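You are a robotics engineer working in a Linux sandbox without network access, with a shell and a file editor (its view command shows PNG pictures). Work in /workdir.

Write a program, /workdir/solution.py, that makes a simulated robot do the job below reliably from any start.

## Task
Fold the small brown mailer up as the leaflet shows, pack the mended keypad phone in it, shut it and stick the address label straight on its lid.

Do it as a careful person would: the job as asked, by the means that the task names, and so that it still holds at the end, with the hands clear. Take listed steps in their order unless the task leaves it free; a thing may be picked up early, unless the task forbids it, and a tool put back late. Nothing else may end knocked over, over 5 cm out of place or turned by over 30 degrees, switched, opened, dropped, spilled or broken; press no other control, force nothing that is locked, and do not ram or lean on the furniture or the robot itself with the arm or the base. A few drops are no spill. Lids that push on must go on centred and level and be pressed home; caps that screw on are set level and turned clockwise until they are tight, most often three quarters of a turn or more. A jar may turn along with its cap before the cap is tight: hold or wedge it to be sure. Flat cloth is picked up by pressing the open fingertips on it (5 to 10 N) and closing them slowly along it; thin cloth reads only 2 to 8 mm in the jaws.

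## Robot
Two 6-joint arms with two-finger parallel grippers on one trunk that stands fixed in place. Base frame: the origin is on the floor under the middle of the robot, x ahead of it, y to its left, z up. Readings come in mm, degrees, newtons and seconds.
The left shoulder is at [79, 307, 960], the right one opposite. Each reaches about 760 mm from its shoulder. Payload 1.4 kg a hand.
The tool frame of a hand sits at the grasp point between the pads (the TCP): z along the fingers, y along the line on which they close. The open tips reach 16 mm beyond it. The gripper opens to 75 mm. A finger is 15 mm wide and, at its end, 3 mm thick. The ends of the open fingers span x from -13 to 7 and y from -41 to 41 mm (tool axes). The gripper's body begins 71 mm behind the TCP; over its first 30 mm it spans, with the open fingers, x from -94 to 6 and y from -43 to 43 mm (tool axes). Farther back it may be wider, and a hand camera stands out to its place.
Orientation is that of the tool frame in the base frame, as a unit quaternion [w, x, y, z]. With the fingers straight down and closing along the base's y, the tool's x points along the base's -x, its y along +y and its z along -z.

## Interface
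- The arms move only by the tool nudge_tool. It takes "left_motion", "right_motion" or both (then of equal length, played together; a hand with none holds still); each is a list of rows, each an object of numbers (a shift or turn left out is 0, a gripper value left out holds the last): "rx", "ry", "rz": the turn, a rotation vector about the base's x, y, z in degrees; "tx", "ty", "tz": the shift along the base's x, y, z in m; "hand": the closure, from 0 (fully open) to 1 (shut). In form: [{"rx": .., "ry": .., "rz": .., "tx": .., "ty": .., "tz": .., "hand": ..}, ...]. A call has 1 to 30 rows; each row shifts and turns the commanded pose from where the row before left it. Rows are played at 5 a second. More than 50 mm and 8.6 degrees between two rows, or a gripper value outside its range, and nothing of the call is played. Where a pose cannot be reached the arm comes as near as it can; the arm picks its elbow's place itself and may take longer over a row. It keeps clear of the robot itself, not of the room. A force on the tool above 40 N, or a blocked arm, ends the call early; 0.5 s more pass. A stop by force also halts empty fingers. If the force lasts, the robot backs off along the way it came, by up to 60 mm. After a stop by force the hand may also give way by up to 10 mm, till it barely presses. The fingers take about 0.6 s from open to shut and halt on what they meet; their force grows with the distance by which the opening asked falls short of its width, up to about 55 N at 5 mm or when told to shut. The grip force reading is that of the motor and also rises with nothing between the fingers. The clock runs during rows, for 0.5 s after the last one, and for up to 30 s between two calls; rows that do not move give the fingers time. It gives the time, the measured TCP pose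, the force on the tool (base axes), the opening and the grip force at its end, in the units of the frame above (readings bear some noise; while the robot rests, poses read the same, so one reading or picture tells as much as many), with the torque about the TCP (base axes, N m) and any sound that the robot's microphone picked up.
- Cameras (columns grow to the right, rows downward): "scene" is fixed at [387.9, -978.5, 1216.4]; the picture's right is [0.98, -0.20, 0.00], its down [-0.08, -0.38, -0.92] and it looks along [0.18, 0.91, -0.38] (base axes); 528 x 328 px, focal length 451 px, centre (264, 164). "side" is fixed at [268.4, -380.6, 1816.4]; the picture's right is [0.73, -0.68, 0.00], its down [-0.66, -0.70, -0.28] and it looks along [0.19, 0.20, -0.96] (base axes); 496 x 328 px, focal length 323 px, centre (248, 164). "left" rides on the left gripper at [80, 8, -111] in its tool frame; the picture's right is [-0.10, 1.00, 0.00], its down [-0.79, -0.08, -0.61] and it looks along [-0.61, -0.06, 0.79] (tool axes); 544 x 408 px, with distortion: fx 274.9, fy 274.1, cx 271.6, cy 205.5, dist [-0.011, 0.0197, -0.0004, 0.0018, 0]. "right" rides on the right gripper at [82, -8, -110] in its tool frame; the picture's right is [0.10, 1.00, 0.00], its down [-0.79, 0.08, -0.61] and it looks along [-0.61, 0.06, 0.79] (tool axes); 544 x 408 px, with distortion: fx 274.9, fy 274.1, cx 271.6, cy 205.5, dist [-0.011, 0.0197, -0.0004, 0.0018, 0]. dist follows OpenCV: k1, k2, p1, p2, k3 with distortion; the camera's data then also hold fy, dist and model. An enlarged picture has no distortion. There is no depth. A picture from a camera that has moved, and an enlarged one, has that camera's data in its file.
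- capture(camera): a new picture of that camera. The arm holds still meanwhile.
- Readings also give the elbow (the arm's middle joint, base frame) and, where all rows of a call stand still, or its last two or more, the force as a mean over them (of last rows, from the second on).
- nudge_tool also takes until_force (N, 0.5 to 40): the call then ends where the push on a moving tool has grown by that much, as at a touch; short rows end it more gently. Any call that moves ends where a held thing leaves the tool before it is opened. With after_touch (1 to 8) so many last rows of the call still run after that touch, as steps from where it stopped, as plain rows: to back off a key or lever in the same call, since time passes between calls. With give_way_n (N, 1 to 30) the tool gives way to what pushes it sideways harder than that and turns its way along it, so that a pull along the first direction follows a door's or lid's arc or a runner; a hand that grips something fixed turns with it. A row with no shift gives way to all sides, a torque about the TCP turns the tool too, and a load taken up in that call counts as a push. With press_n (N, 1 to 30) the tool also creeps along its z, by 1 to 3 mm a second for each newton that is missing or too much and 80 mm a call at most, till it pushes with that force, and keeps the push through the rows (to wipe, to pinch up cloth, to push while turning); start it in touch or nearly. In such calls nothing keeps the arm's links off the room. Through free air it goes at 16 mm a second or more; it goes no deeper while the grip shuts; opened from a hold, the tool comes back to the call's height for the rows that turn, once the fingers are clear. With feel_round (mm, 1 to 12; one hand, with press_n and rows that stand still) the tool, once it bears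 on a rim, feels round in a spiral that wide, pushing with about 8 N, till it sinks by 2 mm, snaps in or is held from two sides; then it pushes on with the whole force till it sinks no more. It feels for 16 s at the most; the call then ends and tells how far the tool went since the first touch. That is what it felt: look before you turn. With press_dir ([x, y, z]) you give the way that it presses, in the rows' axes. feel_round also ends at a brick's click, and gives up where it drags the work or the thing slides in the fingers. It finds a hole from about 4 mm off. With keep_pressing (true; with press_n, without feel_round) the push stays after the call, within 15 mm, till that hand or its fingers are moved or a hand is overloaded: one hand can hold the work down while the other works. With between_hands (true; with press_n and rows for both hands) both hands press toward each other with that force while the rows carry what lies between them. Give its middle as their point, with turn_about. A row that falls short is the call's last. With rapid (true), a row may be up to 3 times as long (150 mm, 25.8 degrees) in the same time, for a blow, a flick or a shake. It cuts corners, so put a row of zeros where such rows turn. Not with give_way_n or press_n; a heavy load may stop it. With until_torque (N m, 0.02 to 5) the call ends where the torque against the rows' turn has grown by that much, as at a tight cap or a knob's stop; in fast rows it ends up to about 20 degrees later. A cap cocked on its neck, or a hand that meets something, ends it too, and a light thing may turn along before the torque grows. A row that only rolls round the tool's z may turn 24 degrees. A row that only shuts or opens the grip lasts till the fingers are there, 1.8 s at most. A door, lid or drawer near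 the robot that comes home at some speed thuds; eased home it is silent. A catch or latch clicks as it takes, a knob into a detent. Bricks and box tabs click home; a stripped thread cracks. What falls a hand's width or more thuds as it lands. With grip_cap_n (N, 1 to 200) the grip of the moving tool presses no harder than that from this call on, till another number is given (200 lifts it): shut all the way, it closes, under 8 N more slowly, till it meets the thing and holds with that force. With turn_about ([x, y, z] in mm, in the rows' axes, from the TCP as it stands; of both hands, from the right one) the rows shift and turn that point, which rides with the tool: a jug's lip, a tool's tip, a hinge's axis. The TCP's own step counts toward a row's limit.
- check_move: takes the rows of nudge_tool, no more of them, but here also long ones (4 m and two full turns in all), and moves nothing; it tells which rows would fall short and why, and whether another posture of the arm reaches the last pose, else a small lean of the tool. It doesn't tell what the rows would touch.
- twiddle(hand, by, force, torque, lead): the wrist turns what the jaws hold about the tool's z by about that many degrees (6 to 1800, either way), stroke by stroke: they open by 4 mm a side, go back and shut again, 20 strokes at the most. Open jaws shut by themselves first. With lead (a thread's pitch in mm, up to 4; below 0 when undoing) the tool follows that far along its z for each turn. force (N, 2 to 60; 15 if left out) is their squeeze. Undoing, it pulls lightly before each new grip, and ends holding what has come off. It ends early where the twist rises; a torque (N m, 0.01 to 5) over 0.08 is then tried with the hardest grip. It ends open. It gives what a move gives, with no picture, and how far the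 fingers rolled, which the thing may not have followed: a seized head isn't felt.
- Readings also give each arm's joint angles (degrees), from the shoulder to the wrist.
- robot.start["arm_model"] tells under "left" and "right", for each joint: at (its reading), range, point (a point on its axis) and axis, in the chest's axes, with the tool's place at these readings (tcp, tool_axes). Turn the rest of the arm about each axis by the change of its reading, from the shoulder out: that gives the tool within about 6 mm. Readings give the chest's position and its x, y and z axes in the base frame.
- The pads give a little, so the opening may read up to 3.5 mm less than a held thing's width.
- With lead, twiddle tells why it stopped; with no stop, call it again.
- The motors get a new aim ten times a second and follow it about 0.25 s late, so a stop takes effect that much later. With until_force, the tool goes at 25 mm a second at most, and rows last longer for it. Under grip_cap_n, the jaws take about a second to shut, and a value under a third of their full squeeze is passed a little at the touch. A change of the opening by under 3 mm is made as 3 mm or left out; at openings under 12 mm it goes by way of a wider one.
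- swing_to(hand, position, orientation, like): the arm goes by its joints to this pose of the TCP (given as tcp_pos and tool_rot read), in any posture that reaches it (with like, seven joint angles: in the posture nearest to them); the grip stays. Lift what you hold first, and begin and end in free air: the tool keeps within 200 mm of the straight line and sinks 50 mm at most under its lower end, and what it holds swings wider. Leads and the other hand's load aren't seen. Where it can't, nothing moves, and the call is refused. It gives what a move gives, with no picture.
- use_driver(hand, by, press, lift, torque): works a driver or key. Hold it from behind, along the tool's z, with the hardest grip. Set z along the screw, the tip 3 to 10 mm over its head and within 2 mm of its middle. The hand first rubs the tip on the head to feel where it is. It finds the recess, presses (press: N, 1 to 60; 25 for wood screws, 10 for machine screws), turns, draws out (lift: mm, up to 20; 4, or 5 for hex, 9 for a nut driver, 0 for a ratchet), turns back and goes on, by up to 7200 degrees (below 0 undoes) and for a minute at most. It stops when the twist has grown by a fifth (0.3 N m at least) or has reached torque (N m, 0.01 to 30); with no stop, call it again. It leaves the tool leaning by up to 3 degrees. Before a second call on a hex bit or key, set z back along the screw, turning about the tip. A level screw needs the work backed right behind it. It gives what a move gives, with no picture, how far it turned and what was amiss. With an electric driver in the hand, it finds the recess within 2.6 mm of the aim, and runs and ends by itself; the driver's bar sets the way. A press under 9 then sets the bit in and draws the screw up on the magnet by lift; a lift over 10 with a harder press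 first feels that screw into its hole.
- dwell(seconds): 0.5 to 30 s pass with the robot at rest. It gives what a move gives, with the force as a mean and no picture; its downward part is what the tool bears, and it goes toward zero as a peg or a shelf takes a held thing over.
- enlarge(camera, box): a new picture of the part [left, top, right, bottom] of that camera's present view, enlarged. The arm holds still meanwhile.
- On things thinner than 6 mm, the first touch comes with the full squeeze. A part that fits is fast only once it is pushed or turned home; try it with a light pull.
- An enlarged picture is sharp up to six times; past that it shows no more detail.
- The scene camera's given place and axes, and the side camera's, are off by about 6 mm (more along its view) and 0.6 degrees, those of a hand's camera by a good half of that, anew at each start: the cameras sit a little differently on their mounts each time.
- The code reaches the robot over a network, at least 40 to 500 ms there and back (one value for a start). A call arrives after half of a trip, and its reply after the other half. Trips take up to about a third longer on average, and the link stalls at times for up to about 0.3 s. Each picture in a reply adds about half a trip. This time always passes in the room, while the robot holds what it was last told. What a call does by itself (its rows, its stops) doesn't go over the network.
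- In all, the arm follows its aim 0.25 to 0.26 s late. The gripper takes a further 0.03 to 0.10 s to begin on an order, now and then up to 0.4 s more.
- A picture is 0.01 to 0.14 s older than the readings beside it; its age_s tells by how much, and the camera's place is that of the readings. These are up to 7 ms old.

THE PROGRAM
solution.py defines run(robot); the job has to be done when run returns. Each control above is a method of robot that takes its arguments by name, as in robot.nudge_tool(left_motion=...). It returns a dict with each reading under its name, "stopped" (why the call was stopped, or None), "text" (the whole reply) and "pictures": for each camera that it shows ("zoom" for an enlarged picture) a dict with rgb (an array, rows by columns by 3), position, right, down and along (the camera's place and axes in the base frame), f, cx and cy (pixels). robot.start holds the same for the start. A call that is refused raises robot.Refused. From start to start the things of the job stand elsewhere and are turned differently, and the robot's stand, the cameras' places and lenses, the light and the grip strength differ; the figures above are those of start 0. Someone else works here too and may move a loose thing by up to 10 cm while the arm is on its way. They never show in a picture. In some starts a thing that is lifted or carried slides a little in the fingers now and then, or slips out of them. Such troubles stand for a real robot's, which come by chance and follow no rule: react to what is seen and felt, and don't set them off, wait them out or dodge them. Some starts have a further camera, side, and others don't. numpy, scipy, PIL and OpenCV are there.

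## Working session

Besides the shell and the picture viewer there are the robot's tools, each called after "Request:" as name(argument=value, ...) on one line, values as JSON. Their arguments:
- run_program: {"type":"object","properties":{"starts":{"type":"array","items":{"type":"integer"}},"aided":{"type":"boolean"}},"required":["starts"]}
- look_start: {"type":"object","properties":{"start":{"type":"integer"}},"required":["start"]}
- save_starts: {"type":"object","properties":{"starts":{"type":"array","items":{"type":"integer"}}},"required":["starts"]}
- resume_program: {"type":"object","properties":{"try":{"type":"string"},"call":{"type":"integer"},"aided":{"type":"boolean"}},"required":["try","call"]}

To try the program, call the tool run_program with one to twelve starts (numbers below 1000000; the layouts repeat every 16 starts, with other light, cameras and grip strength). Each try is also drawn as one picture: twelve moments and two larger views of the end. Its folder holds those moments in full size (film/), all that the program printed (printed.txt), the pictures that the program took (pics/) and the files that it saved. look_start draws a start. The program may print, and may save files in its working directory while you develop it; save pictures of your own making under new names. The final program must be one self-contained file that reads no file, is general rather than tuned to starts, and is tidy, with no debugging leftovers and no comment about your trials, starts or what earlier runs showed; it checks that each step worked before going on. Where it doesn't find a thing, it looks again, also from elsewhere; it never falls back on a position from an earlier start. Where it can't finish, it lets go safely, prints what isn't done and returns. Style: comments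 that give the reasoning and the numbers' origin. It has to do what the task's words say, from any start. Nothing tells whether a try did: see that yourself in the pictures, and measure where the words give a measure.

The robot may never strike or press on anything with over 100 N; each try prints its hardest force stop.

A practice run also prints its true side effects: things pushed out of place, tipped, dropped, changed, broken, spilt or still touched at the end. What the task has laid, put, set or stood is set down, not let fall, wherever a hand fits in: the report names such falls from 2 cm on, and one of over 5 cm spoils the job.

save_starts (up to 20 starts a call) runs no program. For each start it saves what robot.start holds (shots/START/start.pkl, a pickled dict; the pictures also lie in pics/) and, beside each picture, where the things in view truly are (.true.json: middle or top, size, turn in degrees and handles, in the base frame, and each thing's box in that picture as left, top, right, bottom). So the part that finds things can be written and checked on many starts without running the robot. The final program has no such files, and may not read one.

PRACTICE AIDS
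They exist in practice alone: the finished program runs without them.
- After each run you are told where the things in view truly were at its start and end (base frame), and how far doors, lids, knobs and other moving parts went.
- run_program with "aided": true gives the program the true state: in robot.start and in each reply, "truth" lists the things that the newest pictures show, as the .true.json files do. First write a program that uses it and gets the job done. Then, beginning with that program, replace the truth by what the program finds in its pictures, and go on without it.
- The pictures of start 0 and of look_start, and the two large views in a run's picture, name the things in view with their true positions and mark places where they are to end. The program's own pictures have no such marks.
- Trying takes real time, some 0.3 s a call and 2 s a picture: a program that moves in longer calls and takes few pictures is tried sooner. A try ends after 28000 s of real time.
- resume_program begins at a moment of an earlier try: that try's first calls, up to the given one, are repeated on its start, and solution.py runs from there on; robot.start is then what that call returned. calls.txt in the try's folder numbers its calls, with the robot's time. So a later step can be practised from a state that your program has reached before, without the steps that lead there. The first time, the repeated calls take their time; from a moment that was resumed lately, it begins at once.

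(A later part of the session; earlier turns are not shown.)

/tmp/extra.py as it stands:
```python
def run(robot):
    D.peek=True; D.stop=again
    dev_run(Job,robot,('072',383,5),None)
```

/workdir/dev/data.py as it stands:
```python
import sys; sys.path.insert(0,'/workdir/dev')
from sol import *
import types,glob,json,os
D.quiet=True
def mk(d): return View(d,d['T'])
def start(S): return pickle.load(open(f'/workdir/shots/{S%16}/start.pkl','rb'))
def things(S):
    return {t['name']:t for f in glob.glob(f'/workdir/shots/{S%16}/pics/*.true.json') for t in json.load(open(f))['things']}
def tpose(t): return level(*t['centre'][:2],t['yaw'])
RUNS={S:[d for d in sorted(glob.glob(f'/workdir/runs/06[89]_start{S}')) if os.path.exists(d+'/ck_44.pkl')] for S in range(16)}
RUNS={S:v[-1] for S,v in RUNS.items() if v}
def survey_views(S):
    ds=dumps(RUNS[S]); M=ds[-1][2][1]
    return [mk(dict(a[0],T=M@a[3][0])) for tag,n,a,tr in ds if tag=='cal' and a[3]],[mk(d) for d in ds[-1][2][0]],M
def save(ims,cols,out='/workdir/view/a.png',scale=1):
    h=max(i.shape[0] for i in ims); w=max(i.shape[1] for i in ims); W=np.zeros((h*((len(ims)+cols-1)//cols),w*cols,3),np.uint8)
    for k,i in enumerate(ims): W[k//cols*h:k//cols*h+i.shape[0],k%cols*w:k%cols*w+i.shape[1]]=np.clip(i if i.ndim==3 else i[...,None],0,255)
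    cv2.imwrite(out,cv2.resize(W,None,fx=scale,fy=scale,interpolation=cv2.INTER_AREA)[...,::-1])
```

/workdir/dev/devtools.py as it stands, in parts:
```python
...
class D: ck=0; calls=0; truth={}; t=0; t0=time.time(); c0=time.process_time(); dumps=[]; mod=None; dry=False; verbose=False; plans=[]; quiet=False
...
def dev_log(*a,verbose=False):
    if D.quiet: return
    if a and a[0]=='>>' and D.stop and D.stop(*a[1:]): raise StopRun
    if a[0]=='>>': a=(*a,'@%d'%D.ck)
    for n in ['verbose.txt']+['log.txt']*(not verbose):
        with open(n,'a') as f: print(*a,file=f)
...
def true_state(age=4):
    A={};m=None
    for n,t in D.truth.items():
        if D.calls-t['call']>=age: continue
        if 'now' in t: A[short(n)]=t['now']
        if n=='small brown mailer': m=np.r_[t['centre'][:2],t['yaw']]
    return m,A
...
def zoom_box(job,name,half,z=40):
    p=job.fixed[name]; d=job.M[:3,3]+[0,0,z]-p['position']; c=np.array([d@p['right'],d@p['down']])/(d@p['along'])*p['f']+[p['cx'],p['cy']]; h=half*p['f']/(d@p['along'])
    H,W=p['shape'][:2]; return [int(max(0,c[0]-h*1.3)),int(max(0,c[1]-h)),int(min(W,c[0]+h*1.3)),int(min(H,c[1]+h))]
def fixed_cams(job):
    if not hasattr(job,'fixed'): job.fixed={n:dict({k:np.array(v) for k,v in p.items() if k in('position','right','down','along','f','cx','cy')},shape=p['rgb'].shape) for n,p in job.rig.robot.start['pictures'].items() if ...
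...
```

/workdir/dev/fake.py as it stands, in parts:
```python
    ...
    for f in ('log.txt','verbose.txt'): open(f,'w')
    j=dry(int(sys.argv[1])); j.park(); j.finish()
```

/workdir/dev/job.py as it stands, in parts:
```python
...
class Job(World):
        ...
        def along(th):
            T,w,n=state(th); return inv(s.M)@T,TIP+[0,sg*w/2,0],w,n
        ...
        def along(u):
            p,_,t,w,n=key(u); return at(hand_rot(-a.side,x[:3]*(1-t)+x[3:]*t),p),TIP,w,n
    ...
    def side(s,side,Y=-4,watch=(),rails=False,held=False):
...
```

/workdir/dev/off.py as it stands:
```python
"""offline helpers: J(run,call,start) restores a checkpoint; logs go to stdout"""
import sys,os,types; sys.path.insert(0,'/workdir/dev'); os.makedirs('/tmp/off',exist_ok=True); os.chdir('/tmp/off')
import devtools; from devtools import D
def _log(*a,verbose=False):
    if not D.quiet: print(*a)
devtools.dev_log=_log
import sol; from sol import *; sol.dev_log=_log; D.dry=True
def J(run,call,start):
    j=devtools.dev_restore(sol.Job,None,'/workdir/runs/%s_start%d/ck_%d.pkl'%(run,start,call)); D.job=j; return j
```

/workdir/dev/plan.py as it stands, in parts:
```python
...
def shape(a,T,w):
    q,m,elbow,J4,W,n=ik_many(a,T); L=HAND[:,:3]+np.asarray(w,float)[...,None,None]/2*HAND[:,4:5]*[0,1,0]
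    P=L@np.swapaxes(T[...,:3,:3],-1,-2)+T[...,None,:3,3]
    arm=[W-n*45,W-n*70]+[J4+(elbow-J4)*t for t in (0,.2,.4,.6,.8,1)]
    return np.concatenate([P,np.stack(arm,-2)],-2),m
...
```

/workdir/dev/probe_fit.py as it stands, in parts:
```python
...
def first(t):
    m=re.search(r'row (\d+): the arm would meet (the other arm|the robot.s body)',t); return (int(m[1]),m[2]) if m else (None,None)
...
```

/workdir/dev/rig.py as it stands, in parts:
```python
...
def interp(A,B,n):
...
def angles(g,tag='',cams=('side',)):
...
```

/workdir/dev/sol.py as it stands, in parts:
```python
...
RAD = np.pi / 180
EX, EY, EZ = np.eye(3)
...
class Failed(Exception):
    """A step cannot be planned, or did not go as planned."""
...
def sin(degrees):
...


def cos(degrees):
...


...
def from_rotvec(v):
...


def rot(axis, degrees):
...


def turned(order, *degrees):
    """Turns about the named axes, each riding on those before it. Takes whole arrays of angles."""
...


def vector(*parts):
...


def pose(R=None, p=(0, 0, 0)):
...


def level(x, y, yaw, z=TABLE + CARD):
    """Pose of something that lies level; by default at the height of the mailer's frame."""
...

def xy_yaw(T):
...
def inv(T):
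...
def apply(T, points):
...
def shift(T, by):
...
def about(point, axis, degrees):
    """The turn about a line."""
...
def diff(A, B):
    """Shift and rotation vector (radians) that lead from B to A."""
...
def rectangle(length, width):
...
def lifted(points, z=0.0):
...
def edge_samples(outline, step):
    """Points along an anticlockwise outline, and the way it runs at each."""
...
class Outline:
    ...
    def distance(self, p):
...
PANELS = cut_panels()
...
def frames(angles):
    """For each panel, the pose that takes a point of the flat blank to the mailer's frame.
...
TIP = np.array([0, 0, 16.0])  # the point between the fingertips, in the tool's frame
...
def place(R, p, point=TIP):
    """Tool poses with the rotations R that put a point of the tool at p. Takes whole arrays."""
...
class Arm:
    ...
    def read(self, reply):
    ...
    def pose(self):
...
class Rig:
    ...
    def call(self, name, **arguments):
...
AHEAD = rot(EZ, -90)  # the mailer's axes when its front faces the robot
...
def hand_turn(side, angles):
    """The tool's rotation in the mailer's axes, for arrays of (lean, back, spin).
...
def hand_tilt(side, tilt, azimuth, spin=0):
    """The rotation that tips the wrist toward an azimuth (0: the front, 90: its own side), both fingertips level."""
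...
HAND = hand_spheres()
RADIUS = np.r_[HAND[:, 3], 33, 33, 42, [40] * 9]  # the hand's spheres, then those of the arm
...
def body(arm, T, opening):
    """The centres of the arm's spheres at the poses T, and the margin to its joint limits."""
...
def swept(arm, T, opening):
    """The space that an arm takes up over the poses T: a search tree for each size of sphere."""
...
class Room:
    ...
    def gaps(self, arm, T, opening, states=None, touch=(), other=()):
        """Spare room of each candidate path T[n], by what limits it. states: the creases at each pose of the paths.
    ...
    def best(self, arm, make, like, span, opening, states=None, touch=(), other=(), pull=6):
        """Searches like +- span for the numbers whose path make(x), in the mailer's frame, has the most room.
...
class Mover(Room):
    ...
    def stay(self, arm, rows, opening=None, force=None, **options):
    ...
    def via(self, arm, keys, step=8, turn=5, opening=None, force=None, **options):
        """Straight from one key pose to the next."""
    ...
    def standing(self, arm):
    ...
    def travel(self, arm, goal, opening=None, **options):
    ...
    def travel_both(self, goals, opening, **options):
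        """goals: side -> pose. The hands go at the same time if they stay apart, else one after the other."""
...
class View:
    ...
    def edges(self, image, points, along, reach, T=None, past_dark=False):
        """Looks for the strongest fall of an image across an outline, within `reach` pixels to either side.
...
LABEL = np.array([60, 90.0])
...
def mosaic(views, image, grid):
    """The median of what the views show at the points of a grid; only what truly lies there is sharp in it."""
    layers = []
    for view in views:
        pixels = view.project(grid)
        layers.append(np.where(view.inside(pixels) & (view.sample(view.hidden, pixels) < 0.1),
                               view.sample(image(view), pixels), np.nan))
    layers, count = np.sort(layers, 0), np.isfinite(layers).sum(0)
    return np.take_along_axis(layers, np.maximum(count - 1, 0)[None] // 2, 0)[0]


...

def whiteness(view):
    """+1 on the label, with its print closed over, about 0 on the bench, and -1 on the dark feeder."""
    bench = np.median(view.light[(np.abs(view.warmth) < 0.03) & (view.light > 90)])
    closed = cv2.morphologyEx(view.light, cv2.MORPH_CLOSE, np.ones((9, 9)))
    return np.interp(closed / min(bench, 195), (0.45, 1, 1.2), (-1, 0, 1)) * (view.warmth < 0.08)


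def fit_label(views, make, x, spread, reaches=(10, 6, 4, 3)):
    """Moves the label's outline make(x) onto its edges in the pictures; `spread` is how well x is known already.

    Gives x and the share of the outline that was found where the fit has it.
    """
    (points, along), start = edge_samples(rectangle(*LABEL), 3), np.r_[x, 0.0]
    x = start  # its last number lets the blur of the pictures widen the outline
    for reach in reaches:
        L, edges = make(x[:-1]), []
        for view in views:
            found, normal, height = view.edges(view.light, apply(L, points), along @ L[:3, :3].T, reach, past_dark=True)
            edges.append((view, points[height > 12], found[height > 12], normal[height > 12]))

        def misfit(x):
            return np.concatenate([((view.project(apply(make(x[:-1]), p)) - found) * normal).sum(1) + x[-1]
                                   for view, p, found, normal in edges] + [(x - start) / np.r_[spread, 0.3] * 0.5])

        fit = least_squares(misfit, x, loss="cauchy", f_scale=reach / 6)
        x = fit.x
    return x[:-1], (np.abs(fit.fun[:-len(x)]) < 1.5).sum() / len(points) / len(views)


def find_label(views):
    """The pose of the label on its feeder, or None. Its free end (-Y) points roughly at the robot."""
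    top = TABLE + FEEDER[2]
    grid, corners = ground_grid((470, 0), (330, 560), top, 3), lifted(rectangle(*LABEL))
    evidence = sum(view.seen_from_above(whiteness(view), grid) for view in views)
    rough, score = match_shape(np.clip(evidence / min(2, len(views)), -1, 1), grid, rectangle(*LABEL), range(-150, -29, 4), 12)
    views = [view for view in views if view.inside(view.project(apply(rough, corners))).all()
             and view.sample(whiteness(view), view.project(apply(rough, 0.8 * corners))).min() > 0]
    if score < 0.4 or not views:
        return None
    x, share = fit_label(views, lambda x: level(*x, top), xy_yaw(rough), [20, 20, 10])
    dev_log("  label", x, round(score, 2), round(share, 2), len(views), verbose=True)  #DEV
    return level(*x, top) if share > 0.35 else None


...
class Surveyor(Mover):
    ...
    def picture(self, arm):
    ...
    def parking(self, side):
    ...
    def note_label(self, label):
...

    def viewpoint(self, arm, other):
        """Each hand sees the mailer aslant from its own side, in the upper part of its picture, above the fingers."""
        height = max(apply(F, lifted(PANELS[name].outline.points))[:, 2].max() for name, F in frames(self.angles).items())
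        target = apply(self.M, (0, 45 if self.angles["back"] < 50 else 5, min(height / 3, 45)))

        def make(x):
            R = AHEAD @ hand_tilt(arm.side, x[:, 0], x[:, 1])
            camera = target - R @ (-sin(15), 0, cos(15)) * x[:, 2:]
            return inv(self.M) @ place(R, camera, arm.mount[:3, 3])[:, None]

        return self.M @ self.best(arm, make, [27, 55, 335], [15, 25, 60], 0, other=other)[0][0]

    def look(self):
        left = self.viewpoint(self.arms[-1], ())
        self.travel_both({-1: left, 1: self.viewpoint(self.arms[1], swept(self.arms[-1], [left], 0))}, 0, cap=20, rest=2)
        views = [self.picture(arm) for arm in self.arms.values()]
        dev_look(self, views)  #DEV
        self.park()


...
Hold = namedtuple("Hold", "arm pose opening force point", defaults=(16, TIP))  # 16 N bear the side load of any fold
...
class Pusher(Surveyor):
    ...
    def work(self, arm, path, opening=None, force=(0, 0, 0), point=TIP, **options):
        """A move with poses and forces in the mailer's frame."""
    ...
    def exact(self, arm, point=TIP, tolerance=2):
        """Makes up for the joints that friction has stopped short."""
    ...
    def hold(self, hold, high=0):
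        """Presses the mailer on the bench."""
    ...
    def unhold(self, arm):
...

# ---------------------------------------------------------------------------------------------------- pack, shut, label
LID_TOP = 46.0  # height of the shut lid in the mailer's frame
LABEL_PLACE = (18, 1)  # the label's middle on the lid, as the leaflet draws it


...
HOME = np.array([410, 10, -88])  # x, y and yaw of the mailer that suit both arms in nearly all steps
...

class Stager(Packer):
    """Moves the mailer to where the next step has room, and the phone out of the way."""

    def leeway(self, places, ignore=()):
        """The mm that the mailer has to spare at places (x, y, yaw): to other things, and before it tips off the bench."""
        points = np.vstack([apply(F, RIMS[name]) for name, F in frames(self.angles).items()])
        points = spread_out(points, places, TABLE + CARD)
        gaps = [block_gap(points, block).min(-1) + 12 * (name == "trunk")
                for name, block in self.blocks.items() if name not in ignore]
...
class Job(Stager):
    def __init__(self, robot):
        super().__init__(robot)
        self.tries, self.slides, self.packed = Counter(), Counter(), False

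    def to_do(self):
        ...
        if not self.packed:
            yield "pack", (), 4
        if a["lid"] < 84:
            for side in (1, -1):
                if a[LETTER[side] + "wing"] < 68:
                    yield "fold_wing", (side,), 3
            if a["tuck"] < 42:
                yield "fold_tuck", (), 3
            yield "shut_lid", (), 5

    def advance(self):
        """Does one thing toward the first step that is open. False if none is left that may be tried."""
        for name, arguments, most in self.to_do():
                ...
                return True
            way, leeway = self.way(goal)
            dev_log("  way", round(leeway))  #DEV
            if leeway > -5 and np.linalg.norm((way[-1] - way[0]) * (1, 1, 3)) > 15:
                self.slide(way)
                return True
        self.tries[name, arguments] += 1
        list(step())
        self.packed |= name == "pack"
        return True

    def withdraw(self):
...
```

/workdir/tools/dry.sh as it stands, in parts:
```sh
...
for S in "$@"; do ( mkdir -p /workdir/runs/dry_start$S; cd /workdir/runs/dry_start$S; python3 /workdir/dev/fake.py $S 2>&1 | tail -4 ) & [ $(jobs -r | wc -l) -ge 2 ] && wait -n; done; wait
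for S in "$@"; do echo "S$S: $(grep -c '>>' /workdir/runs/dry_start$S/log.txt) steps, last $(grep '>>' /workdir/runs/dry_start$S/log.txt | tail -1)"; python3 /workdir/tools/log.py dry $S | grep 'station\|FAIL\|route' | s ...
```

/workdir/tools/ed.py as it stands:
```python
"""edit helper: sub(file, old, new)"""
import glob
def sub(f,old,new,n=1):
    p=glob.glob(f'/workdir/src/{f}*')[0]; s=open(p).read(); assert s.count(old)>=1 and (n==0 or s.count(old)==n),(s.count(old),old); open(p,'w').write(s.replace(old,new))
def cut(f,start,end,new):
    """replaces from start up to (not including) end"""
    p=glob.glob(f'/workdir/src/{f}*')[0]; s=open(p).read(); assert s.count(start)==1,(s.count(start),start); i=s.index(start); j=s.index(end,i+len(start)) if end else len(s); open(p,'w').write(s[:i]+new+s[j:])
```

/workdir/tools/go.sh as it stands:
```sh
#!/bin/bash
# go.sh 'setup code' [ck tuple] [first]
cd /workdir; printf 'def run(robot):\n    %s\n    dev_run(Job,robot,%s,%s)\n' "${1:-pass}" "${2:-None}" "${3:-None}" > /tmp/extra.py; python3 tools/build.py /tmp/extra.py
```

View /workdir/view/a.png

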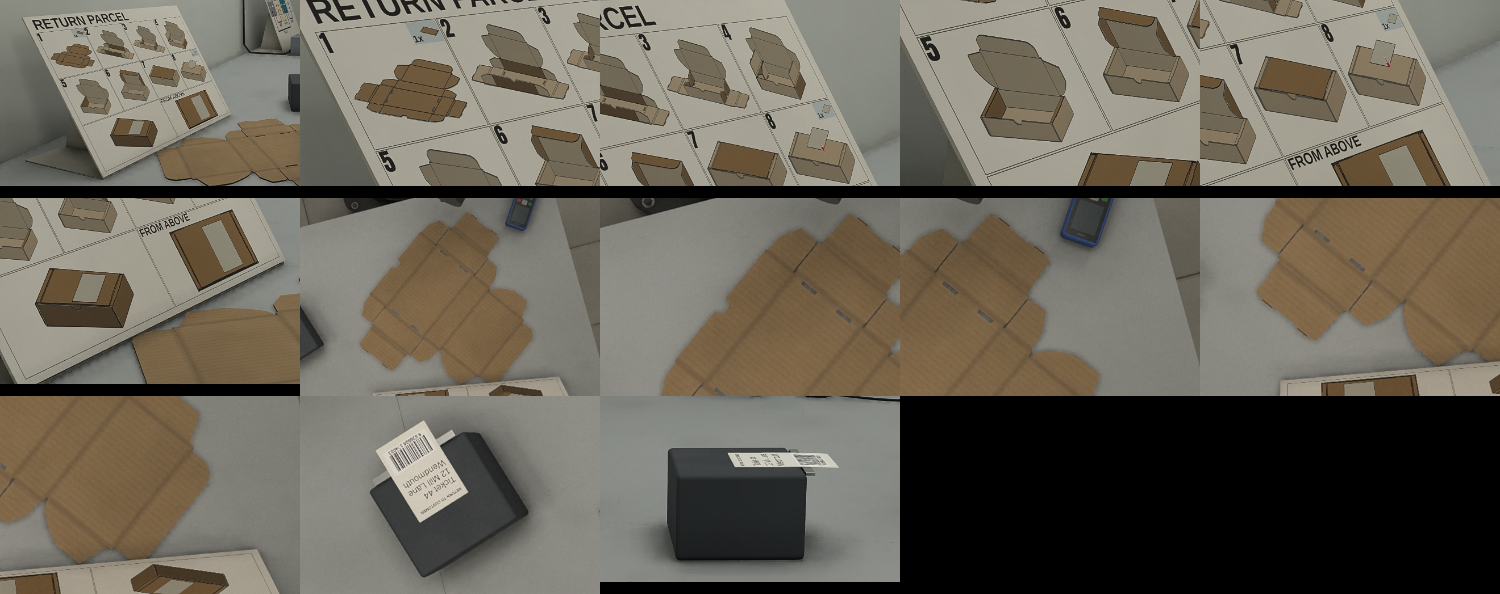

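```bash
cd /workdir && cat > /tmp/t.py <<'EOF'
exec(open('/workdir/dev/off.py').read())
from data import *
j=J('072',383,5); j.M=None; arm=j.arms[1]; phi=np.arange(-75,76,5.); j.blocks={'trunk':j.blocks['trunk']}
def ok(L,spin,pitch,keys):
    R=turned("ZX",phi,0)@hand_turn(1,(0,pitch,spin)); back=turned("ZX",phi,0)@-EY
    T=np.stack([L@place(R,np.array([0,-34,0])+back*b+EZ*u) for b,u in keys],1)
    g=j.gaps(arm,T,26); return (g['reach']>6)&(g['trunk']>0)&(g['own arm']>0)
rng=lambda o:'%d..%d'%(phi[o].min(),phi[o].max()) if o.any() else '-'
for place_ in [(410,10,-88),(440,10,-88),(410,-60,-88),(410,10,-70),(410,10,-105),(440,-60,-88),(440,-60,-70),(440,-60,-110),(460,-100,-88)]:
    L=level(*place_,789)@pose(None,(18,1,0)); lay={(s,p):ok(L,s,p,((-15,80),(0,8),(45,40))) for s in (90,-90) for p in (58,48)}
    out=[]
    for S in range(16):
        th=things(S); F=tpose(th['address label']); F[2,3]=815; res='--'
        for p in (58,48,42):
            c=[(abs(f),f) for s in (90,-90) for f in phi[ok(F,s,p,((40,25),(0,0),(-10,90)))&lay[s,max(p,48)]]]
            if c: res='%d/%d'%(p,min(c)[1]); break
        out.append('%d:%s'%(S,res))
    print(place_,[rng(v) for v in lay.values()],' '.join(out))
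EOF
python3 /tmp/t.py
```

```text
(410, 10, -88) ['-35..60', '-40..60', '20..75', '20..75'] 0:58/0 1:58/0 2:58/65 3:58/25 4:58/0 5:58/20 6:58/0 7:48/-20 8:58/0 9:58/0 10:58/0 11:58/0 12:58/0 13:58/0 14:58/20 15:58/-5
(440, 10, -88) ['-35..60', '-40..55', '15..75', '20..75'] 0:58/0 1:58/0 2:58/65 3:58/25 4:58/0 5:58/15 6:58/0 7:48/-20 8:58/0 9:58/0 10:58/0 11:58/0 12:58/0 13:58/0 14:58/15 15:58/-5
(410, -60, -88) ['-45..20', '-50..50', '45..75', '15..75'] 0:58/0 1:58/0 2:58/-45 3:58/-30 4:58/0 5:58/-35 6:58/0 7:48/-20 8:58/0 9:58/0 10:58/0 11:58/0 12:58/0 13:58/0 14:58/45 15:58/-5
(410, 10, -70) ['-55..40', '-60..40', '0..75', '5..75'] 0:58/0 1:58/0 2:58/-45 3:58/25 4:58/0 5:58/0 6:58/0 7:48/-20 8:58/0 9:58/0 10:58/0 11:58/0 12:58/0 13:58/0 14:58/0 15:58/-5
(410, 10, -105) ['-15..75', '-20..75', '40..75', '40..75'] 0:58/0 1:58/0 2:58/65 3:58/40 4:58/0 5:58/40 6:58/0 7:48/-20 8:58/0 9:58/0 10:58/0 11:58/0 12:58/0 13:58/0 14:58/40 15:58/-5
(440, -60, -88) ['-45..50', '-50..50', '10..75', '10..75'] 0:58/0 1:58/0 2:58/-45 3:58/-30 4:58/0 5:58/10 6:58/0 7:48/-20 8:58/0 9:58/0 10:58/0 11:58/0 12:58/0 13:58/0 14:58/10 15:58/-5
(440, -60, -70) ['-65..30', '-70..30', '-10..75', '-5..75'] 0:58/0 1:58/0 2:58/-45 3:58/25 4:58/0 5:58/5 6:58/0 7:48/-20 8:58/0 9:58/0 10:58/0 11:58/0 12:58/0 13:58/0 14:58/5 15:58/-5
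(440, -60, -110) ['-20..75', '-25..70', '35..75', '35..75'] 0:58/0 1:58/0 2:58/65 3:58/35 4:58/0 5:58/35 6:58/0 7:48/-20 8:58/0 9:58/0 10:58/0 11:58/0 12:58/0 13:58/0 14:58/35 15:58/-5
(460, -100, -88) ['-50..45', '-55..40', '25..75', '5..75'] 0:58/0 1:58/0 2:58/-45 3:58/25 4:58/0 5:58/25 6:58/0 7:48/-20 8:58/0 9:58/0 10:58/0 11:58/0 12:58/0 13:58/0 14:58/25 15:58/-5
```

```bash
cd /workdir && cat > src/86_label.py <<'EOF'


# ---------------------------------------------------------------------------------------------------- the label
LABEL_PLACE = pose(None, (18, 1, LID_TOP))  # on the lid, as the leaflet draws it
LABEL_GRIP = np.array([0, 11 - LABEL[1] / 2, 0])  # the fingertips reach 11 mm in; the label overhangs by 25
DROOP = 6  # degrees that the label hangs lower than the fingers point


def label_grip(x, back=0, up=0):
    """The tool's pose at a level label, for x: its pitch, its yaw, and the side that the camera is on."""
    yaw = turned("ZX", x[..., 1], 0)
    return place(yaw @ hand_turn(1, vector(0, x[..., 0], np.where(x[..., 2] < 0, -90, 90))), LABEL_GRIP - yaw @ EY * back + EZ * up)


class Labeller(Packer):
    def stick_label(self):
        """One grip has to do for peeling the label off its feeder and for laying it on the lid."""
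        arm = self.arms[1 if self.label[1, 3] < 60 else -1]
        helper, blocks = self.arms[-arm.side], self.blocks

        def make(x):
            return np.stack([inv(self.M) @ self.label @ label_grip(x, *key) for key in ((45, 50), (8, 3), (-10, 90))]
                            + [LABEL_PLACE @ label_grip(x, *key) for key in ((-15, 85), (0, 10), (45, 45))], 1)

        self.blocks = {name: block for name, block in blocks.items() if name != "label"}
        try:
            path, x = self.best(arm, make, [57, 0, 0], [14, 50, 1], 20, touch=["lid"], pull=12)
        finally:
            self.blocks = blocks
        spot = apply(LABEL_PLACE, (0, 18, 0))
        press = self.best(helper, lambda x: place(hand_turn(helper.side, x), np.tile(spot, (len(x), 1)))[:, None], [30, -5, 60],
                          [15, 15, 40], 0, touch=["lid"], other=swept(arm, self.M @ path[4:], 20))[0][0]
        yield
        self.peel(arm, x)
        self.lay(arm, x, Hold(helper, press, 0, 6))
        self.dab(helper)

    def peel(self, arm, x):
        self.travel(arm, self.label @ label_grip(x, 45, 50), 26, cap=20, rest=2)
        seen = find_label([self.picture(arm)])
        dev_log("  close-up", None if seen is None else diff(seen, self.label) * (1, 1, 1, 57, 57, 57))  #DEV
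        if seen is None or np.linalg.norm(seen[:3, 3] - self.label[:3, 3]) > 20:
            raise Failed("the label is not where it was")
        self.via(arm, [seen @ label_grip(x, *key) for key in ((36, 18), (16, 6), (0, 0))], step=7, free=True)
        self.exact(arm)
        self.stay(arm, 8, 0)
        dev_label(self, "gripped")  #DEV
        self.via(arm, [seen @ label_grip(x, *key) for key in ((0, 25), (-5, 45), (-10, 70), (-10, 100))], step=4)
        del self.blocks["label"]
        dev_label(self, "peeled")  #DEV

    def lay(self, arm, x, press):
        """Sets the label's far end on the lid, lowers the rest, and lets go while the other hand presses on it."""
        ahead, slope = rot(EZ, x[1]) @ EY, 90 - x[0] + DROOP
        far = LABEL_GRIP + ahead * ((lifted(rectangle(*LABEL)) - LABEL_GRIP) @ ahead).max()

        def sloping(angle, up=0):  # the label, tipped about its far end
            return shift(self.M @ LABEL_PLACE @ about(far, np.cross(EZ, ahead), angle), EZ * up)

        held = inv(label_grip(x)) @ about(LABEL_GRIP, np.cross(EZ, ahead), slope)
        self.travel(arm, sloping(slope, 35) @ inv(held))
        held = self.label_in_hand(arm, held)
        T = sloping(slope, 2) @ inv(held)
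        grip = apply(inv(held), TIP)
        self.via(arm, [shift(T, 5 * EZ)], free=True)
        self.exact(arm)
        dev_label(self, "over")  #DEV
        path = [place(T[:3, :3], apply(sloping(angle, 2), grip)) for angle in np.linspace(slope, 6, 4)]
        self.via(arm, path, step=4)
        dev_label(self, "laid")  #DEV
        self.hold(press)
        back = self.M[:3, :3] @ -ahead
        self.stay(arm, 3, 14)
        self.via(arm, [shift(path[-1], 30 * back)], step=3, rest=0)
        dev_label(self, "let go")  #DEV
        self.via(arm, [shift(path[-1], 45 * back + 45 * EZ)], step=12, rest=0)
        self.unhold(press.arm)
        self.travel(arm, self.parking(arm.side), 0, rest=0)

    def label_in_hand(self, arm, held):
        """The label's pose in the tool's frame, as the other hand sees it."""
        helper, L = self.arms[-arm.side], arm.pose() @ held

        def make(x):
            return L @ pose(from_rotvec(x[3:] * RAD), x[:3])

        for like in ([15, 95, 230], [30, 70, 260]):
            self.travel(helper, self.viewpoint(helper, L[:3, 3], like, self.standing(arm)), 0, rest=2)
            x, share = fit_label([self.picture(helper)], make, np.zeros(6), [5, 5, 3, 4, 2, 6], (16, 10, 6, 4, 3))
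            dev_log("  in hand", x, round(share, 2))  #DEV
            if share > 0.5:
                return inv(arm.pose()) @ make(x)
        raise Failed("the label is not in the hand")

    def dab(self, arm):
        """Presses the label on all over, from the end that stuck first. Wiping would drag the light parcel along."""
        def make(x):
            return LABEL_PLACE @ place(hand_turn(arm.side, vector(0, x[:, :1], 0)), [(0, 36, 0), (0, -37, 0)])

        ends = self.best(arm, make, [10], [20], 46, touch=["lid"])[0]
        self.travel(arm, self.M @ shift(ends[0], 40 * EZ), 16, cap=20, rest=0)
        self.via(arm, [self.M @ shift(ends[0], 12 * EZ)], step=14, free=True)
        spots = np.linspace(*ends, 5)
        for opening, row in ((16, spots), (46, spots[::-1])):
            self.work(arm, [shift(T, up * EZ) for T in row for up in (12, 5, 1, 0, 0, 0, 12)], opening,
                      [-force * EZ for T in row for force in (0, 0, 3, 7, 7, 7, 0)], rest=0)
        dev_label(self, "dabbed")  #DEV
        self.unhold(arm)
EOF
cat > /tmp/e.py <<'EOF'
import sys; sys.path.insert(0,'/workdir/tools')
from ed import *
sub('85','''LABEL_PLACE = (18, 1)  # the label's middle on the lid, as the leaflet draws it
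''','')
sub('85','pack, shut, label','packing and shutting')
sub('88','class Stager(Packer)','class Stager(Labeller)')
cut('70','    def viewpoint(self','        views = [self.picture(arm) for arm in self.arms.values()]\n        dev_look','''    def viewpoint(self, arm, target, like, other=()):
        """A pose that has the target in the upper part of the picture, above the fingers. like: hand_tilt and distance."""
        def make(x):
            R = AHEAD @ hand_tilt(arm.side, x[:, 0], x[:, 1])
            camera = target - R @ (-sin(15), 0, cos(15)) * x[:, 2:]
            return inv(self.M) @ place(R, camera, arm.mount[:3, 3])[:, None]

        return self.M @ self.best(arm, make, like, [15, 25, 60], 0, other=other)[0][0]

    def look(self):
        """Each hand sees the mailer aslant from its own side."""
        height = max(apply(F, lifted(PANELS[name].outline.points))[:, 2].max() for name, F in frames(self.angles).items())
        target, like = apply(self.M, (0, 45 if self.angles["back"] < 50 else 5, min(height / 3, 45))), [27, 55, 335]
        left = self.viewpoint(self.arms[-1], target, like)
        right = self.viewpoint(self.arms[1], target, like, swept(self.arms[-1], [left], 0))
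        self.travel_both({-1: left, 1: right}, 0, cap=20, rest=2)
''')
sub('55','''    (points, along), start = edge_samples(rectangle(*LABEL), 3), np.r_[x, 0.0]
''','''    (points, along), start = edge_samples(rectangle(*LABEL), 3), np.r_[x, 0.0]
    images = [unprinted(view, 7) for view in views]
''')
sub('55','''        for view in views:
            found, normal, height = view.edges(view.light, apply''','''        for view, image in zip(views, images):
            found, normal, height = view.edges(image, apply''')
sub('55','''def whiteness(view):
    """+1 on the label, with its print closed over, about 0 on the bench, and -1 on the dark feeder."""''','''def unprinted(view, pixels):
    """The brightness with the label's print closed over."""
    return cv2.morphologyEx(view.light, cv2.MORPH_CLOSE, np.ones((pixels, pixels)))


def whiteness(view):
    """+1 on the label, about 0 on the bench, and -1 on the dark feeder."""''')
sub('55','''    closed = cv2.morphologyEx(view.light, cv2.MORPH_CLOSE, np.ones((9, 9)))
    return np.interp(closed / min''','''    return np.interp(unprinted(view, 9) / min''')
sub('55','''lambda x: level(*x, top), xy_yaw(rough), [20, 20, 10])''','''lambda x: level(*x), [*xy_yaw(rough), top], [20, 20, 10, 2])''')
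sub('55','return level(*x, top) if share','return level(*x) if share')
sub('90','''            yield "shut_lid", (), 5
''','''            yield "shut_lid", (), 5
        if not self.labelled:
            yield "stick_label", (), 4
''')
sub('90','self.tries, self.slides, self.packed = Counter(), Counter(), False','self.tries, self.slides, self.packed, self.labelled = Counter(), Counter(), False, False')
sub('90','''        self.packed |= name == "pack"
''','''        self.packed |= name == "pack"
        self.labelled |= name == "stick_label"
''')
EOF
python3 /tmp/e.py; cat >> dev/devtools.py <<'EOF'
def dev_label(job,tag):
    if not D.peek or D.dry: return
    fixed_cams(job); M=job.M; a=job.arms[1]; job.M=a.pose()@np.array([[1,0,0,0],[0,1,0,0],[0,0,1,45],[0,0,0,1.]]); box=zoom_box(job,'scene',70,0); job.M=M
    job.rig.call('enlarge',camera='scene',box=box); t=D.truth.get('address label',{}); m,A=true_state(1)
    dev_log('   ~',tag,'#%d'%D.calls,m,'label',{k:v for k,v in t.items() if k in('centre','yaw','tilt')},t.get('call')==D.calls,a.width,verbose=False)
EOF
sed -i "s/^sol.find_phone=.*/sol.find_phone=lambda *a: None\nsol.find_label=lambda *a: D.job.label\nsol.fit_label=lambda v,m,x,*a: (np.array(x),1)/; s/j=dry(int(sys.argv\[1\])); j.park/D.job=j=dry(int(sys.argv[1])); j.park/" dev/fake.py
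python3 tools/build.py only; cat > /tmp/t.py <<'EOF'
exec(open('/workdir/dev/off.py').read())
from data import *
D.quiet=False
j=J('074',610,5); j.M=level(*HOME); del j.blocks['leaflet']
for S in range(16):
    th=things(S); L=tpose(th['address label']); L[2,3]=815; j.note_label(L); print(S,end=' ')
    try: next(j.stick_label())
    except Failed as f: print(f)
EOF
python3 /tmp/t.py | paste - -
```

```text
2159 lines
0   plan stick_label right [56 -1  0] feeder 9 tuck 9 reach 9	  plan stick_label left [30 -5 60] Lwing 17 Lin 17 back 17
1   plan stick_label right [57  1  0] tuck 9 feeder 9 front 10	  plan stick_label left [30 -5 60] Lwing 17 Lin 17 back 17
2   plan stick_label right [ 49 -39   0] feeder 6 own arm 6 reach 8	  plan stick_label left [31 -3 63] other arm -18 Lwing 17 Lin 17
no room for the left hand (other arm)	3   plan stick_label right [53 21  0] feeder 7 front 8 tuck 8
  plan stick_label left [30 -5 60] Lwing 17 Lin 17 back 17	4   plan stick_label right [57  1  0] tuck 9 feeder 9 front 10
  plan stick_label left [30 -5 60] Lwing 17 Lin 17 back 17	5   plan stick_label right [ 55 -12   0] reach 8 feeder 8 front 8
  plan stick_label left [30 -5 60] Lwing 17 Lin 17 back 17	6   plan stick_label right [56 -3  0] feeder 9 tuck 9 front 10
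  plan stick_label left [30 -5 60] Lwing 17 Lin 17 back 17	7   plan stick_label right [ 53 -28   0] own arm 7 feeder 7 trunk 7
  plan stick_label left [33 -5 70] other arm 10 Lwing 17 Lin 17	8   plan stick_label right [56 -1  0] feeder 9 tuck 9 front 10
  plan stick_label left [30 -5 60] Lwing 17 Lin 17 back 17	9   plan stick_label right [56 -2  0] feeder 9 tuck 9 front 10
  plan stick_label left [30 -5 60] Lwing 17 Lin 17 back 17	10   plan stick_label right [57  1  0] tuck 9 feeder 9 front 10
  plan stick_label left [30 -5 60] Lwing 17 Lin 17 back 17	11   plan stick_label right [56 -1  0] feeder 9 tuck 9 front 10
  plan stick_label left [30 -5 60] Lwing 17 Lin 17 back 17	12   plan stick_label right [56 -2  0] feeder 9 tuck 9 front 10
  plan stick_label left [30 -5 60] Lwing 17 Lin 17 back 17	13   plan stick_label right [56 -1  0] feeder 9 tuck 9 front 10
  plan stick_label left [30 -5 60] Lwing 17 Lin 17 back 17	14   plan stick_label right [55 20  0] tuck 7 feeder 8 front 8
  plan stick_label left [30 -5 60] Lwing 17 Lin 17 back 17	15   plan stick_label right [56 -2  0] feeder 9 tuck 9 front 10
  plan stick_label left [30 -5 60] Lwing 17 Lin 17 back 17	
```

```bash
cd /workdir && cat > /tmp/e.py <<'EOF'
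import sys; sys.path.insert(0,'/workdir/tools')
from ed import *
sub('86','[15, 15, 40], 0, touch','[25, 30, 70], 0, touch')
EOF
python3 /tmp/e.py; python3 tools/build.py only; python3 /tmp/t.py | paste - - | sed -n '3,4p;8p'; tools/go.sh 'D.peek=True; D.stop=again' "('074',610,5)" "lambda j:setattr(j,'labelled',False)"; tail -3 runs/074_start5/calls.txt; head -2 runs/074_start5/calls.txt
```

```text
2159 lines
2   plan stick_label right [ 49 -39   0] feeder 6 own arm 6 reach 8	  plan stick_label left [29 -2 67] other arm -18 Lwing 17 Lin 17
no room for the left hand (other arm)	3   plan stick_label right [53 21  0] feeder 7 front 8 tuck 8
  plan stick_label left [30 -5 60] Lwing 17 Lin 17 back 17	7   plan stick_label right [ 53 -28   0] own arm 7 feeder 7 trunk 7
2164 lines
608 1113.8 s capture
609 1114.2 s enlarge
610 1116.6 s nudge_tool
1 0.8 s swing_to
2 1.8 s swing_to
```

```bash
cd /workdir && cat > /tmp/e.py <<'EOF'
import sys; sys.path.insert(0,'/workdir/tools')
from ed import *
cut('86','        spot = apply(LABEL_PLACE','        yield\n','''        press = self.best(helper, lambda x: LABEL_PLACE @ place(hand_turn(helper.side, x[:, 2:]), lifted(x[:, :2]))[:, None],
                          [0, 20, 25, -5, 60], [18, 14, 30, 30, 70], 0, touch=["lid"], other=swept(arm, self.M @ path[4:], 20))[0][0]
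''')
EOF
python3 /tmp/e.py; python3 tools/build.py only; python3 /tmp/t.py | paste - - | sed -n '3,4p;8p'; cat > /tmp/t2.py <<'EOF'
exec(open('/workdir/dev/off.py').read())
j=J('074',610,5); j.M=level(*HOME); x=np.array([49,-39,0.]); arm=j.arms[1]; h=j.arms[-1]
for key in ((0,10),(45,45)):
    a=body(arm,j.M@LABEL_PLACE@label_grip(x,*key),20)[0]; b=body(h,j.M@LABEL_PLACE@place(hand_turn(-1,(29,-2,67)),(0,18,0)),0)[0]
    g=np.linalg.norm(a[:,None]-b[None],axis=-1)-RADIUS[:,None]-RADIUS; i,k=np.unravel_index(g.argmin(),g.shape); print(g.min(),i,k,len(HAND),RADIUS[i],RADIUS[k],apply(inv(j.M),[a[i],b[k]]))
EOF
python3 /tmp/t2.py
```

```text
2158 lines
2   plan stick_label right [ 49 -39   0] feeder 6 own arm 6 reach 8	  plan stick_label left [-18  18  55 -17  65] other arm -10 lid 15 back 19
3   plan stick_label right [53 21  0] feeder 7 front 8 tuck 8	  plan stick_label left [ 0 20 25 -5 60] back 16 Lin 17 Lwing 17
7   plan stick_label right [ 53 -28   0] own arm 7 feeder 7 trunk 7	  plan stick_label left [-3 21 34 -4 65] other arm 12 Lwing 15 Lin 17
2.265877586043082 59 82 83 15.0 22.0 [[ -88.   -36.8  129.8]
 [-118.8  -12.6  126.8]]
9.677421771198027 85 88 83 42.0 40.0 [[-147.1 -139.2  282.4]
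 [-126.3  -88.2  355.7]]
```

```bash
cd /workdir && tools/go.sh 'D.peek=True; D.stop=again' "('074',610,5)" "lambda j:setattr(j,'labelled',False)"
```

```text
2163 lines
```

Request:
resume_program(try="074_start5", call=610, aided=true)

```text
start 5: the program ran to its end; ended at 1250 s after 75 calls; force stops 0; side effects: post label is still touched; picture: runs/075_start5/film.png
truly, at the start (base frame, mm): small brown mailer middle [496.0, -34.0, 741.0], turned -54.0 degrees; mended keypad phone middle [360.0, 221.0, 748.0], turned 146.0 degrees; small brown mailer inside top [500.0, -32.0, 743.0], turned -54.0 degrees; address label middle [480.0, -381.0, 815.0], turned -72.0 degrees; small brown mailer left front ear middle [368.0, 12.0, 741.0], turned to -0.0 degrees (shut 90.0, open 0.0); small brown mailer left inner wall middle [395.0, 104.0, 741.0], turned to 0.0 degrees (shut 90.0, open 0.0); small brown mailer left wall top middle [411.0, 83.0, 741.0], turned to 0.0 degrees (shut 90.0, open 0.0); small brown mailer left outer wall middle [427.0, 61.0, 741.0], turned to 0.0 degrees (shut 90.0, open 0.0); small brown mailer front wall middle [434.0, -80.0, 741.0], turned to 0.0 degrees (shut 90.0, open 0.0); small brown mailer left back ear middle [491.0, 103.0, 741.0], turned to 0.0 degrees (shut 90.0, open 0.0); label feeder middle [516.0, -370.0, 777.0], turned -72.0 degrees; small brown mailer back wall middle [559.0, 12.0, 741.0], turned to -0.0 degrees (shut 90.0, open 0.0); small brown mailer left lid wing middle [564.0, 138.0, 741.0], turned to 0.0 degrees (shut 90.0, open 0.0); small brown mailer right front ear middle [501.0, -171.0, 741.0], turned to -0.0 degrees (shut 90.0, open 0.0); small brown mailer lid middle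 [621.0, 57.0, 741.0], turned to -0.0 degrees (shut 90.0, open 0.0); small brown mailer right outer wall middle [566.0, -129.0, 741.0], turned to 0.0 degrees (shut 90.0, open 0.0)
truly, at the end (base frame, mm): small brown mailer middle [355.0, 114.0, 741.0], turned -79.0 degrees; mended keypad phone middle [365.0, 112.0, 751.0], turned 100.0 degrees; small brown mailer inside top [359.0, 115.0, 743.0], turned -79.0 degrees; address label middle [309.0, -262.0, 904.0], turned -160.0 degrees; small brown mailer left wall top middle [338.0, 203.0, 789.0], turned to 93.6 degrees (shut 90.0, open 0.0); small brown mailer left outer wall middle [337.0, 206.0, 766.0], turned to 89.4 degrees (shut 90.0, open 0.0); small brown mailer left back ear middle [368.0, 209.0, 764.0], turned to 89.5 degrees (shut 90.0, open 0.0); small brown mailer left lid wing middle [339.0, 195.0, 770.0], turned to 88.6 degrees (shut 90.0, open 0.0); small brown mailer left inner wall middle [339.0, 199.0, 766.0], turned to 85.5 degrees (shut 90.0, open 0.0); small brown mailer left front ear middle [308.0, 197.0, 764.0], turned to 89.4 degrees (shut 90.0, open 0.0); label feeder middle [516.0, -370.0, 777.0], turned -72.0 degrees; small brown mailer lid middle [356.0, 114.0, 788.0], turned to 90.6 degrees (shut 90.0, open 0.0); small brown mailer back wall middle [408.0, 125.0, 766.0], turned to 91.5 degrees (shut 90.0, open 0.0); small brown mailer tuck flap middle [308.0, 105.0, 765.0], turned to 97.3 degrees (shut 90.0, open 0.0); small brown mailer front wall middle [302.0, 104.0, 765.0], turned to 89.3 degrees (shut 90.0, open 0.0); small brown mailer right wall top middle [373.0, 26.0, 789.0], turned to 92.9 degrees (shut 90.0, open 0.0)
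truly, parts that move: small brown mailer left front ear turns from 90 (shut) to 0 (open) degrees: -0 at the start, -0 to 90.2 on the way, 89.4 at the end; small brown mailer left inner wall turns from 90 (shut) to 0 (open) degrees: 0 at the start, 0 to 128.6 on the way, 85.5 at the end; small brown mailer left wall top turns from 90 (shut) to 0 (open) degrees: 0 at the start, 0 to 93.7 on the way, 93.6 at the end; small brown mailer left outer wall turns from 90 (shut) to 0 (open) degrees: 0 at the start, 0 to 90.6 on the way, 89.4 at the end; small brown mailer front wall turns from 90 (shut) to 0 (open) degrees: 0 at the start, 0 to 91.3 on the way, 89.3 at the end; small brown mailer left back ear turns from 90 (shut) to 0 (open) degrees: 0 at the start, 0 to 90.5 on the way, 89.5 at the end; small brown mailer back wall turns from 90 (shut) to 0 (open) degrees: -0 at the start, -0 to 91.6 on the way, 91.5 at the end; small brown mailer left lid wing turns from 90 (shut) to 0 (open) degrees: 0 at the start, -1.3 to 141.2 on the way, 88.6 at the end
```

```bash
cd /workdir && cat runs/075_start5/verbose.txt | grep -v "plan viewpoint" | cut -c1-220 | head -50; ls runs/075_start5/pics | grep png | tr '\n' ' '
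```

```text
>> stick_label @610
  plan stick_label right [ 54 -11   0] feeder 8 front 9 tuck 9
  plan stick_label left [ 0 20 25 -5 60] back 16 Lin 17 Lwing 17
  plan stick_label right [ 54 -11   0] feeder 8 front 9 tuck 9
  plan stick_label left [ 0 20 25 -5 60] back 16 Lin 17 Lwing 17
  label [ 493.3 -370.8  -71.2  810.4] 0.89 1.0 1
  close-up [ 5.2  2.4 -4.6  0.   0.   0.5]
   ~ gripped #615 [374.  19. -90.] label {'centre': [490.0, -384.0, 824.0], 'yaw': -76.0, 'tilt': 1} True 0.3
   ~ peeled #617 [374.  19. -90.] label {'centre': [481.0, -382.0, 888.0], 'yaw': -78.0, 'tilt': 43} True 0.3
  in hand [ 7.8 -1.9 -0.2 -1.3  0.  -4.6] 0.78
   ~ over #624 [364. 107. -81.] label {'centre': [412.0, -12.0, 820.0], 'yaw': -87.0, 'tilt': 43} True 0.3
   ~ laid #626 [365. 107. -80.] label {'centre': [401.0, -12.0, 780.0], 'yaw': -88.0, 'tilt': 32} True 0.3
   ~ let go #632 [368. 110. -81.] label {'centre': [368.0, -15.0, 774.0], 'yaw': -107.0, 'tilt': 39} True 14.3
  plan dab left [10] tuck 13 back 17 front 17
   ~ dabbed #642 [367. 121. -80.] label {'centre': [302.0, -314.0, 904.0], 'yaw': -160.0, 'tilt': 98} True 0.6
  note#643 left hand out of reach, approached as far as the arm can: row 4 (row 4: joint 4 at its end (1 is at the shoulder); short by 10.0 mm and 0.0 degrees)
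  anchored left [-0.2 -1.2  0.9  1.6 -1.3 -0.1] [ 0.1  1.8 -2.3 -0.1  1.  -0.9]
[#648 t1199 wall582 cpu2] [367. 128. -79.] Lbear=89 Lfear=90 Lin=100 Lout=90 Ltop=82 Lwing=82 Rbear=90 Rfear=90 Rin=86 Rout=89 Rtop=93 Rwing=83 back=90 front=90 lid=16 tuck=92 unseen Lfear Lbear Lout Lin
>> shut_lid @649
  plan __init__ left [10 -8] back 15 lid 17 front 17
  station [367.3 127.7 -78.7] 6.0 -> (np.float64(1.920916673205408), None) 0
  plan __init__ left [10 -8] back 15 lid 17 front 17
  guide 2.0:F0,-2 e0,5 w0 | 3.0:F0,-1 e2,2 w-1 | 4.0:F0,-0 e3,6 w-0 | 5.0:F1,1 e-1,-1 w-0
   ~ guided #658 [366. 120. -80.] Lbear=90 Lin=97 Ltop=82 Lwing=82 Rbear=90 Rin=86 Rtop=93 Rwing=83 back=90 front=90 lid=19 tuck=133
  swung [-3.8 -1.7 -2.5] 25.0
   ~ swung #661 [361. 119. -80.] Lin=97 Lout=90 Ltop=82 Lwing=81 Rin=86 Rout=89 Rtop=93 Rwing=83 back=92 front=90 lid=33 tuck=144
  swung [-3.7 12.6 13.5] 25.2
   ~ swung #663 [359. 118. -80.] Lin=97 Ltop=82 Lwing=82 Rfear=90 Rin=86 Rout=89 Rtop=93 Rwing=83 back=92 front=90 lid=34 tuck=148
  swung [-5.6  7.9  8.3] 26.4
   ~ swung #665 [357. 119. -80.] Lfear=90 Lin=86 Ltop=94 Lwing=88 Rfear=90 Rin=86 Rtop=93 Rwing=88 back=92 front=90 lid=62 tuck=148
   ~ home 1 #667 [363. 115. -79.] Lin=86 Ltop=94 Lwing=88 Rfear=90 Rin=86 Rout=89 Rtop=93 Rwing=88 back=91 front=90 lid=60 tuck=149
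   ~ home 2 #669 [363. 115. -79.] Lin=86 Ltop=94 Lwing=87 Rfear=90 Rin=86 Rout=89 Rtop=93 Rwing=87 back=91 front=90 lid=56 tuck=138
   ~ home 3 #671 [363. 115. -79.] Lin=86 Ltop=94 Lwing=87 Rfear=90 Rin=86 Rout=89 Rtop=93 Rwing=87 back=92 front=90 lid=56 tuck=129
   ~ home 4 #673 [356. 114. -79.] Lfear=90 Lin=86 Ltop=94 Lwing=88 Rfear=90 Rin=86 Rtop=93 Rwing=88 back=92 front=90 lid=86 tuck=98
   ~ home 5 #675 [356. 114. -79.] Lfear=89 Lin=86 Ltop=94 Lwing=89 Rfear=89 Rin=86 Rtop=93 Rwing=89 back=92 front=89 lid=91 tuck=98
   ~ home 6 #677 [356. 114. -79.] Lfear=89 Lin=86 Ltop=94 Lwing=89 Rfear=89 Rin=86 Rtop=93 Rwing=89 back=92 front=89 lid=91 tuck=98
[#684 t1246 wall687 cpu3] [355. 120. -78.] Lbear=89 Lfear=89 Lin=86 Lout=89 Ltop=94 Lwing=89 Rbear=90 Rfear=89 Rin=86 Rout=89 Rtop=93 Rwing=89 back=90 front=89 lid=91 tuck=97 unseen back Rbear Rout Lbear
END #685 t1250 wall691 cpu3
672_right.png 675_zoom.png 678_zoom.png 681_left.png 685_zoom.png 687_zoom.png 693_zoom.png 703_zoom.png 708_left.png 709_right.png 710_zoom.png 720_zoom.png 723_zoom.png 725_zoom.png 727_zoom.png 729_zoom.png 731_zoom.png 733_zoom.png 735_zoom.png 737_zoom.png 739_zoom.png 744_left.png 745_right.png 746_zoom.png 
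```

```bash
cd /workdir && cat tools/mont.py | head -20; cat > tools/m.py <<'EOF'
"""m.py run_dir cols width names…: montage into view/a.png"""
import sys,cv2,numpy as np,glob
d,cols,w=sys.argv[1],int(sys.argv[2]),int(sys.argv[3]); ims=[]
for n in sys.argv[4:]:
    f=glob.glob(f'/workdir/runs/{d}/pics/{n}*.png')[0]; i=cv2.imread(f); i=cv2.resize(i,(w,int(w*i.shape[0]/i.shape[1])),interpolation=cv2.INTER_AREA); cv2.putText(i,n,(3,14),0,.5,(0,0,255),1); ims.append(i)
h=max(i.shape[0] for i in ims); W=np.zeros((h*((len(ims)+cols-1)//cols),w*cols,3),np.uint8)
for k,i in enumerate(ims): W[k//cols*h:k//cols*h+i.shape[0],k%cols*w:k%cols*w+w]=i
cv2.imwrite('/workdir/view/a.png',W)
EOF
python3 tools/m.py 075_start5 3 440 672 675 678 681 685 687
```

```text
import sys
from PIL import Image
def mont(files,out,cols=2,scale=1.0):
    ims=[Image.open(f).convert('RGB') for f in files]
    ims=[i.resize((int(i.width*scale),int(i.height*scale)),Image.LANCZOS) for i in ims]
    w=max(i.width for i in ims);h=max(i.height for i in ims)
    rows=(len(ims)+cols-1)//cols
    W=Image.new('RGB',(w*cols,h*rows))
    for k,i in enumerate(ims): W.paste(i,((k%cols)*w,(k//cols)*h))
    W.save(out)
if __name__=='__main__':
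    mont(sys.argv[4:],sys.argv[1],int(sys.argv[2]),float(sys.argv[3]))
```

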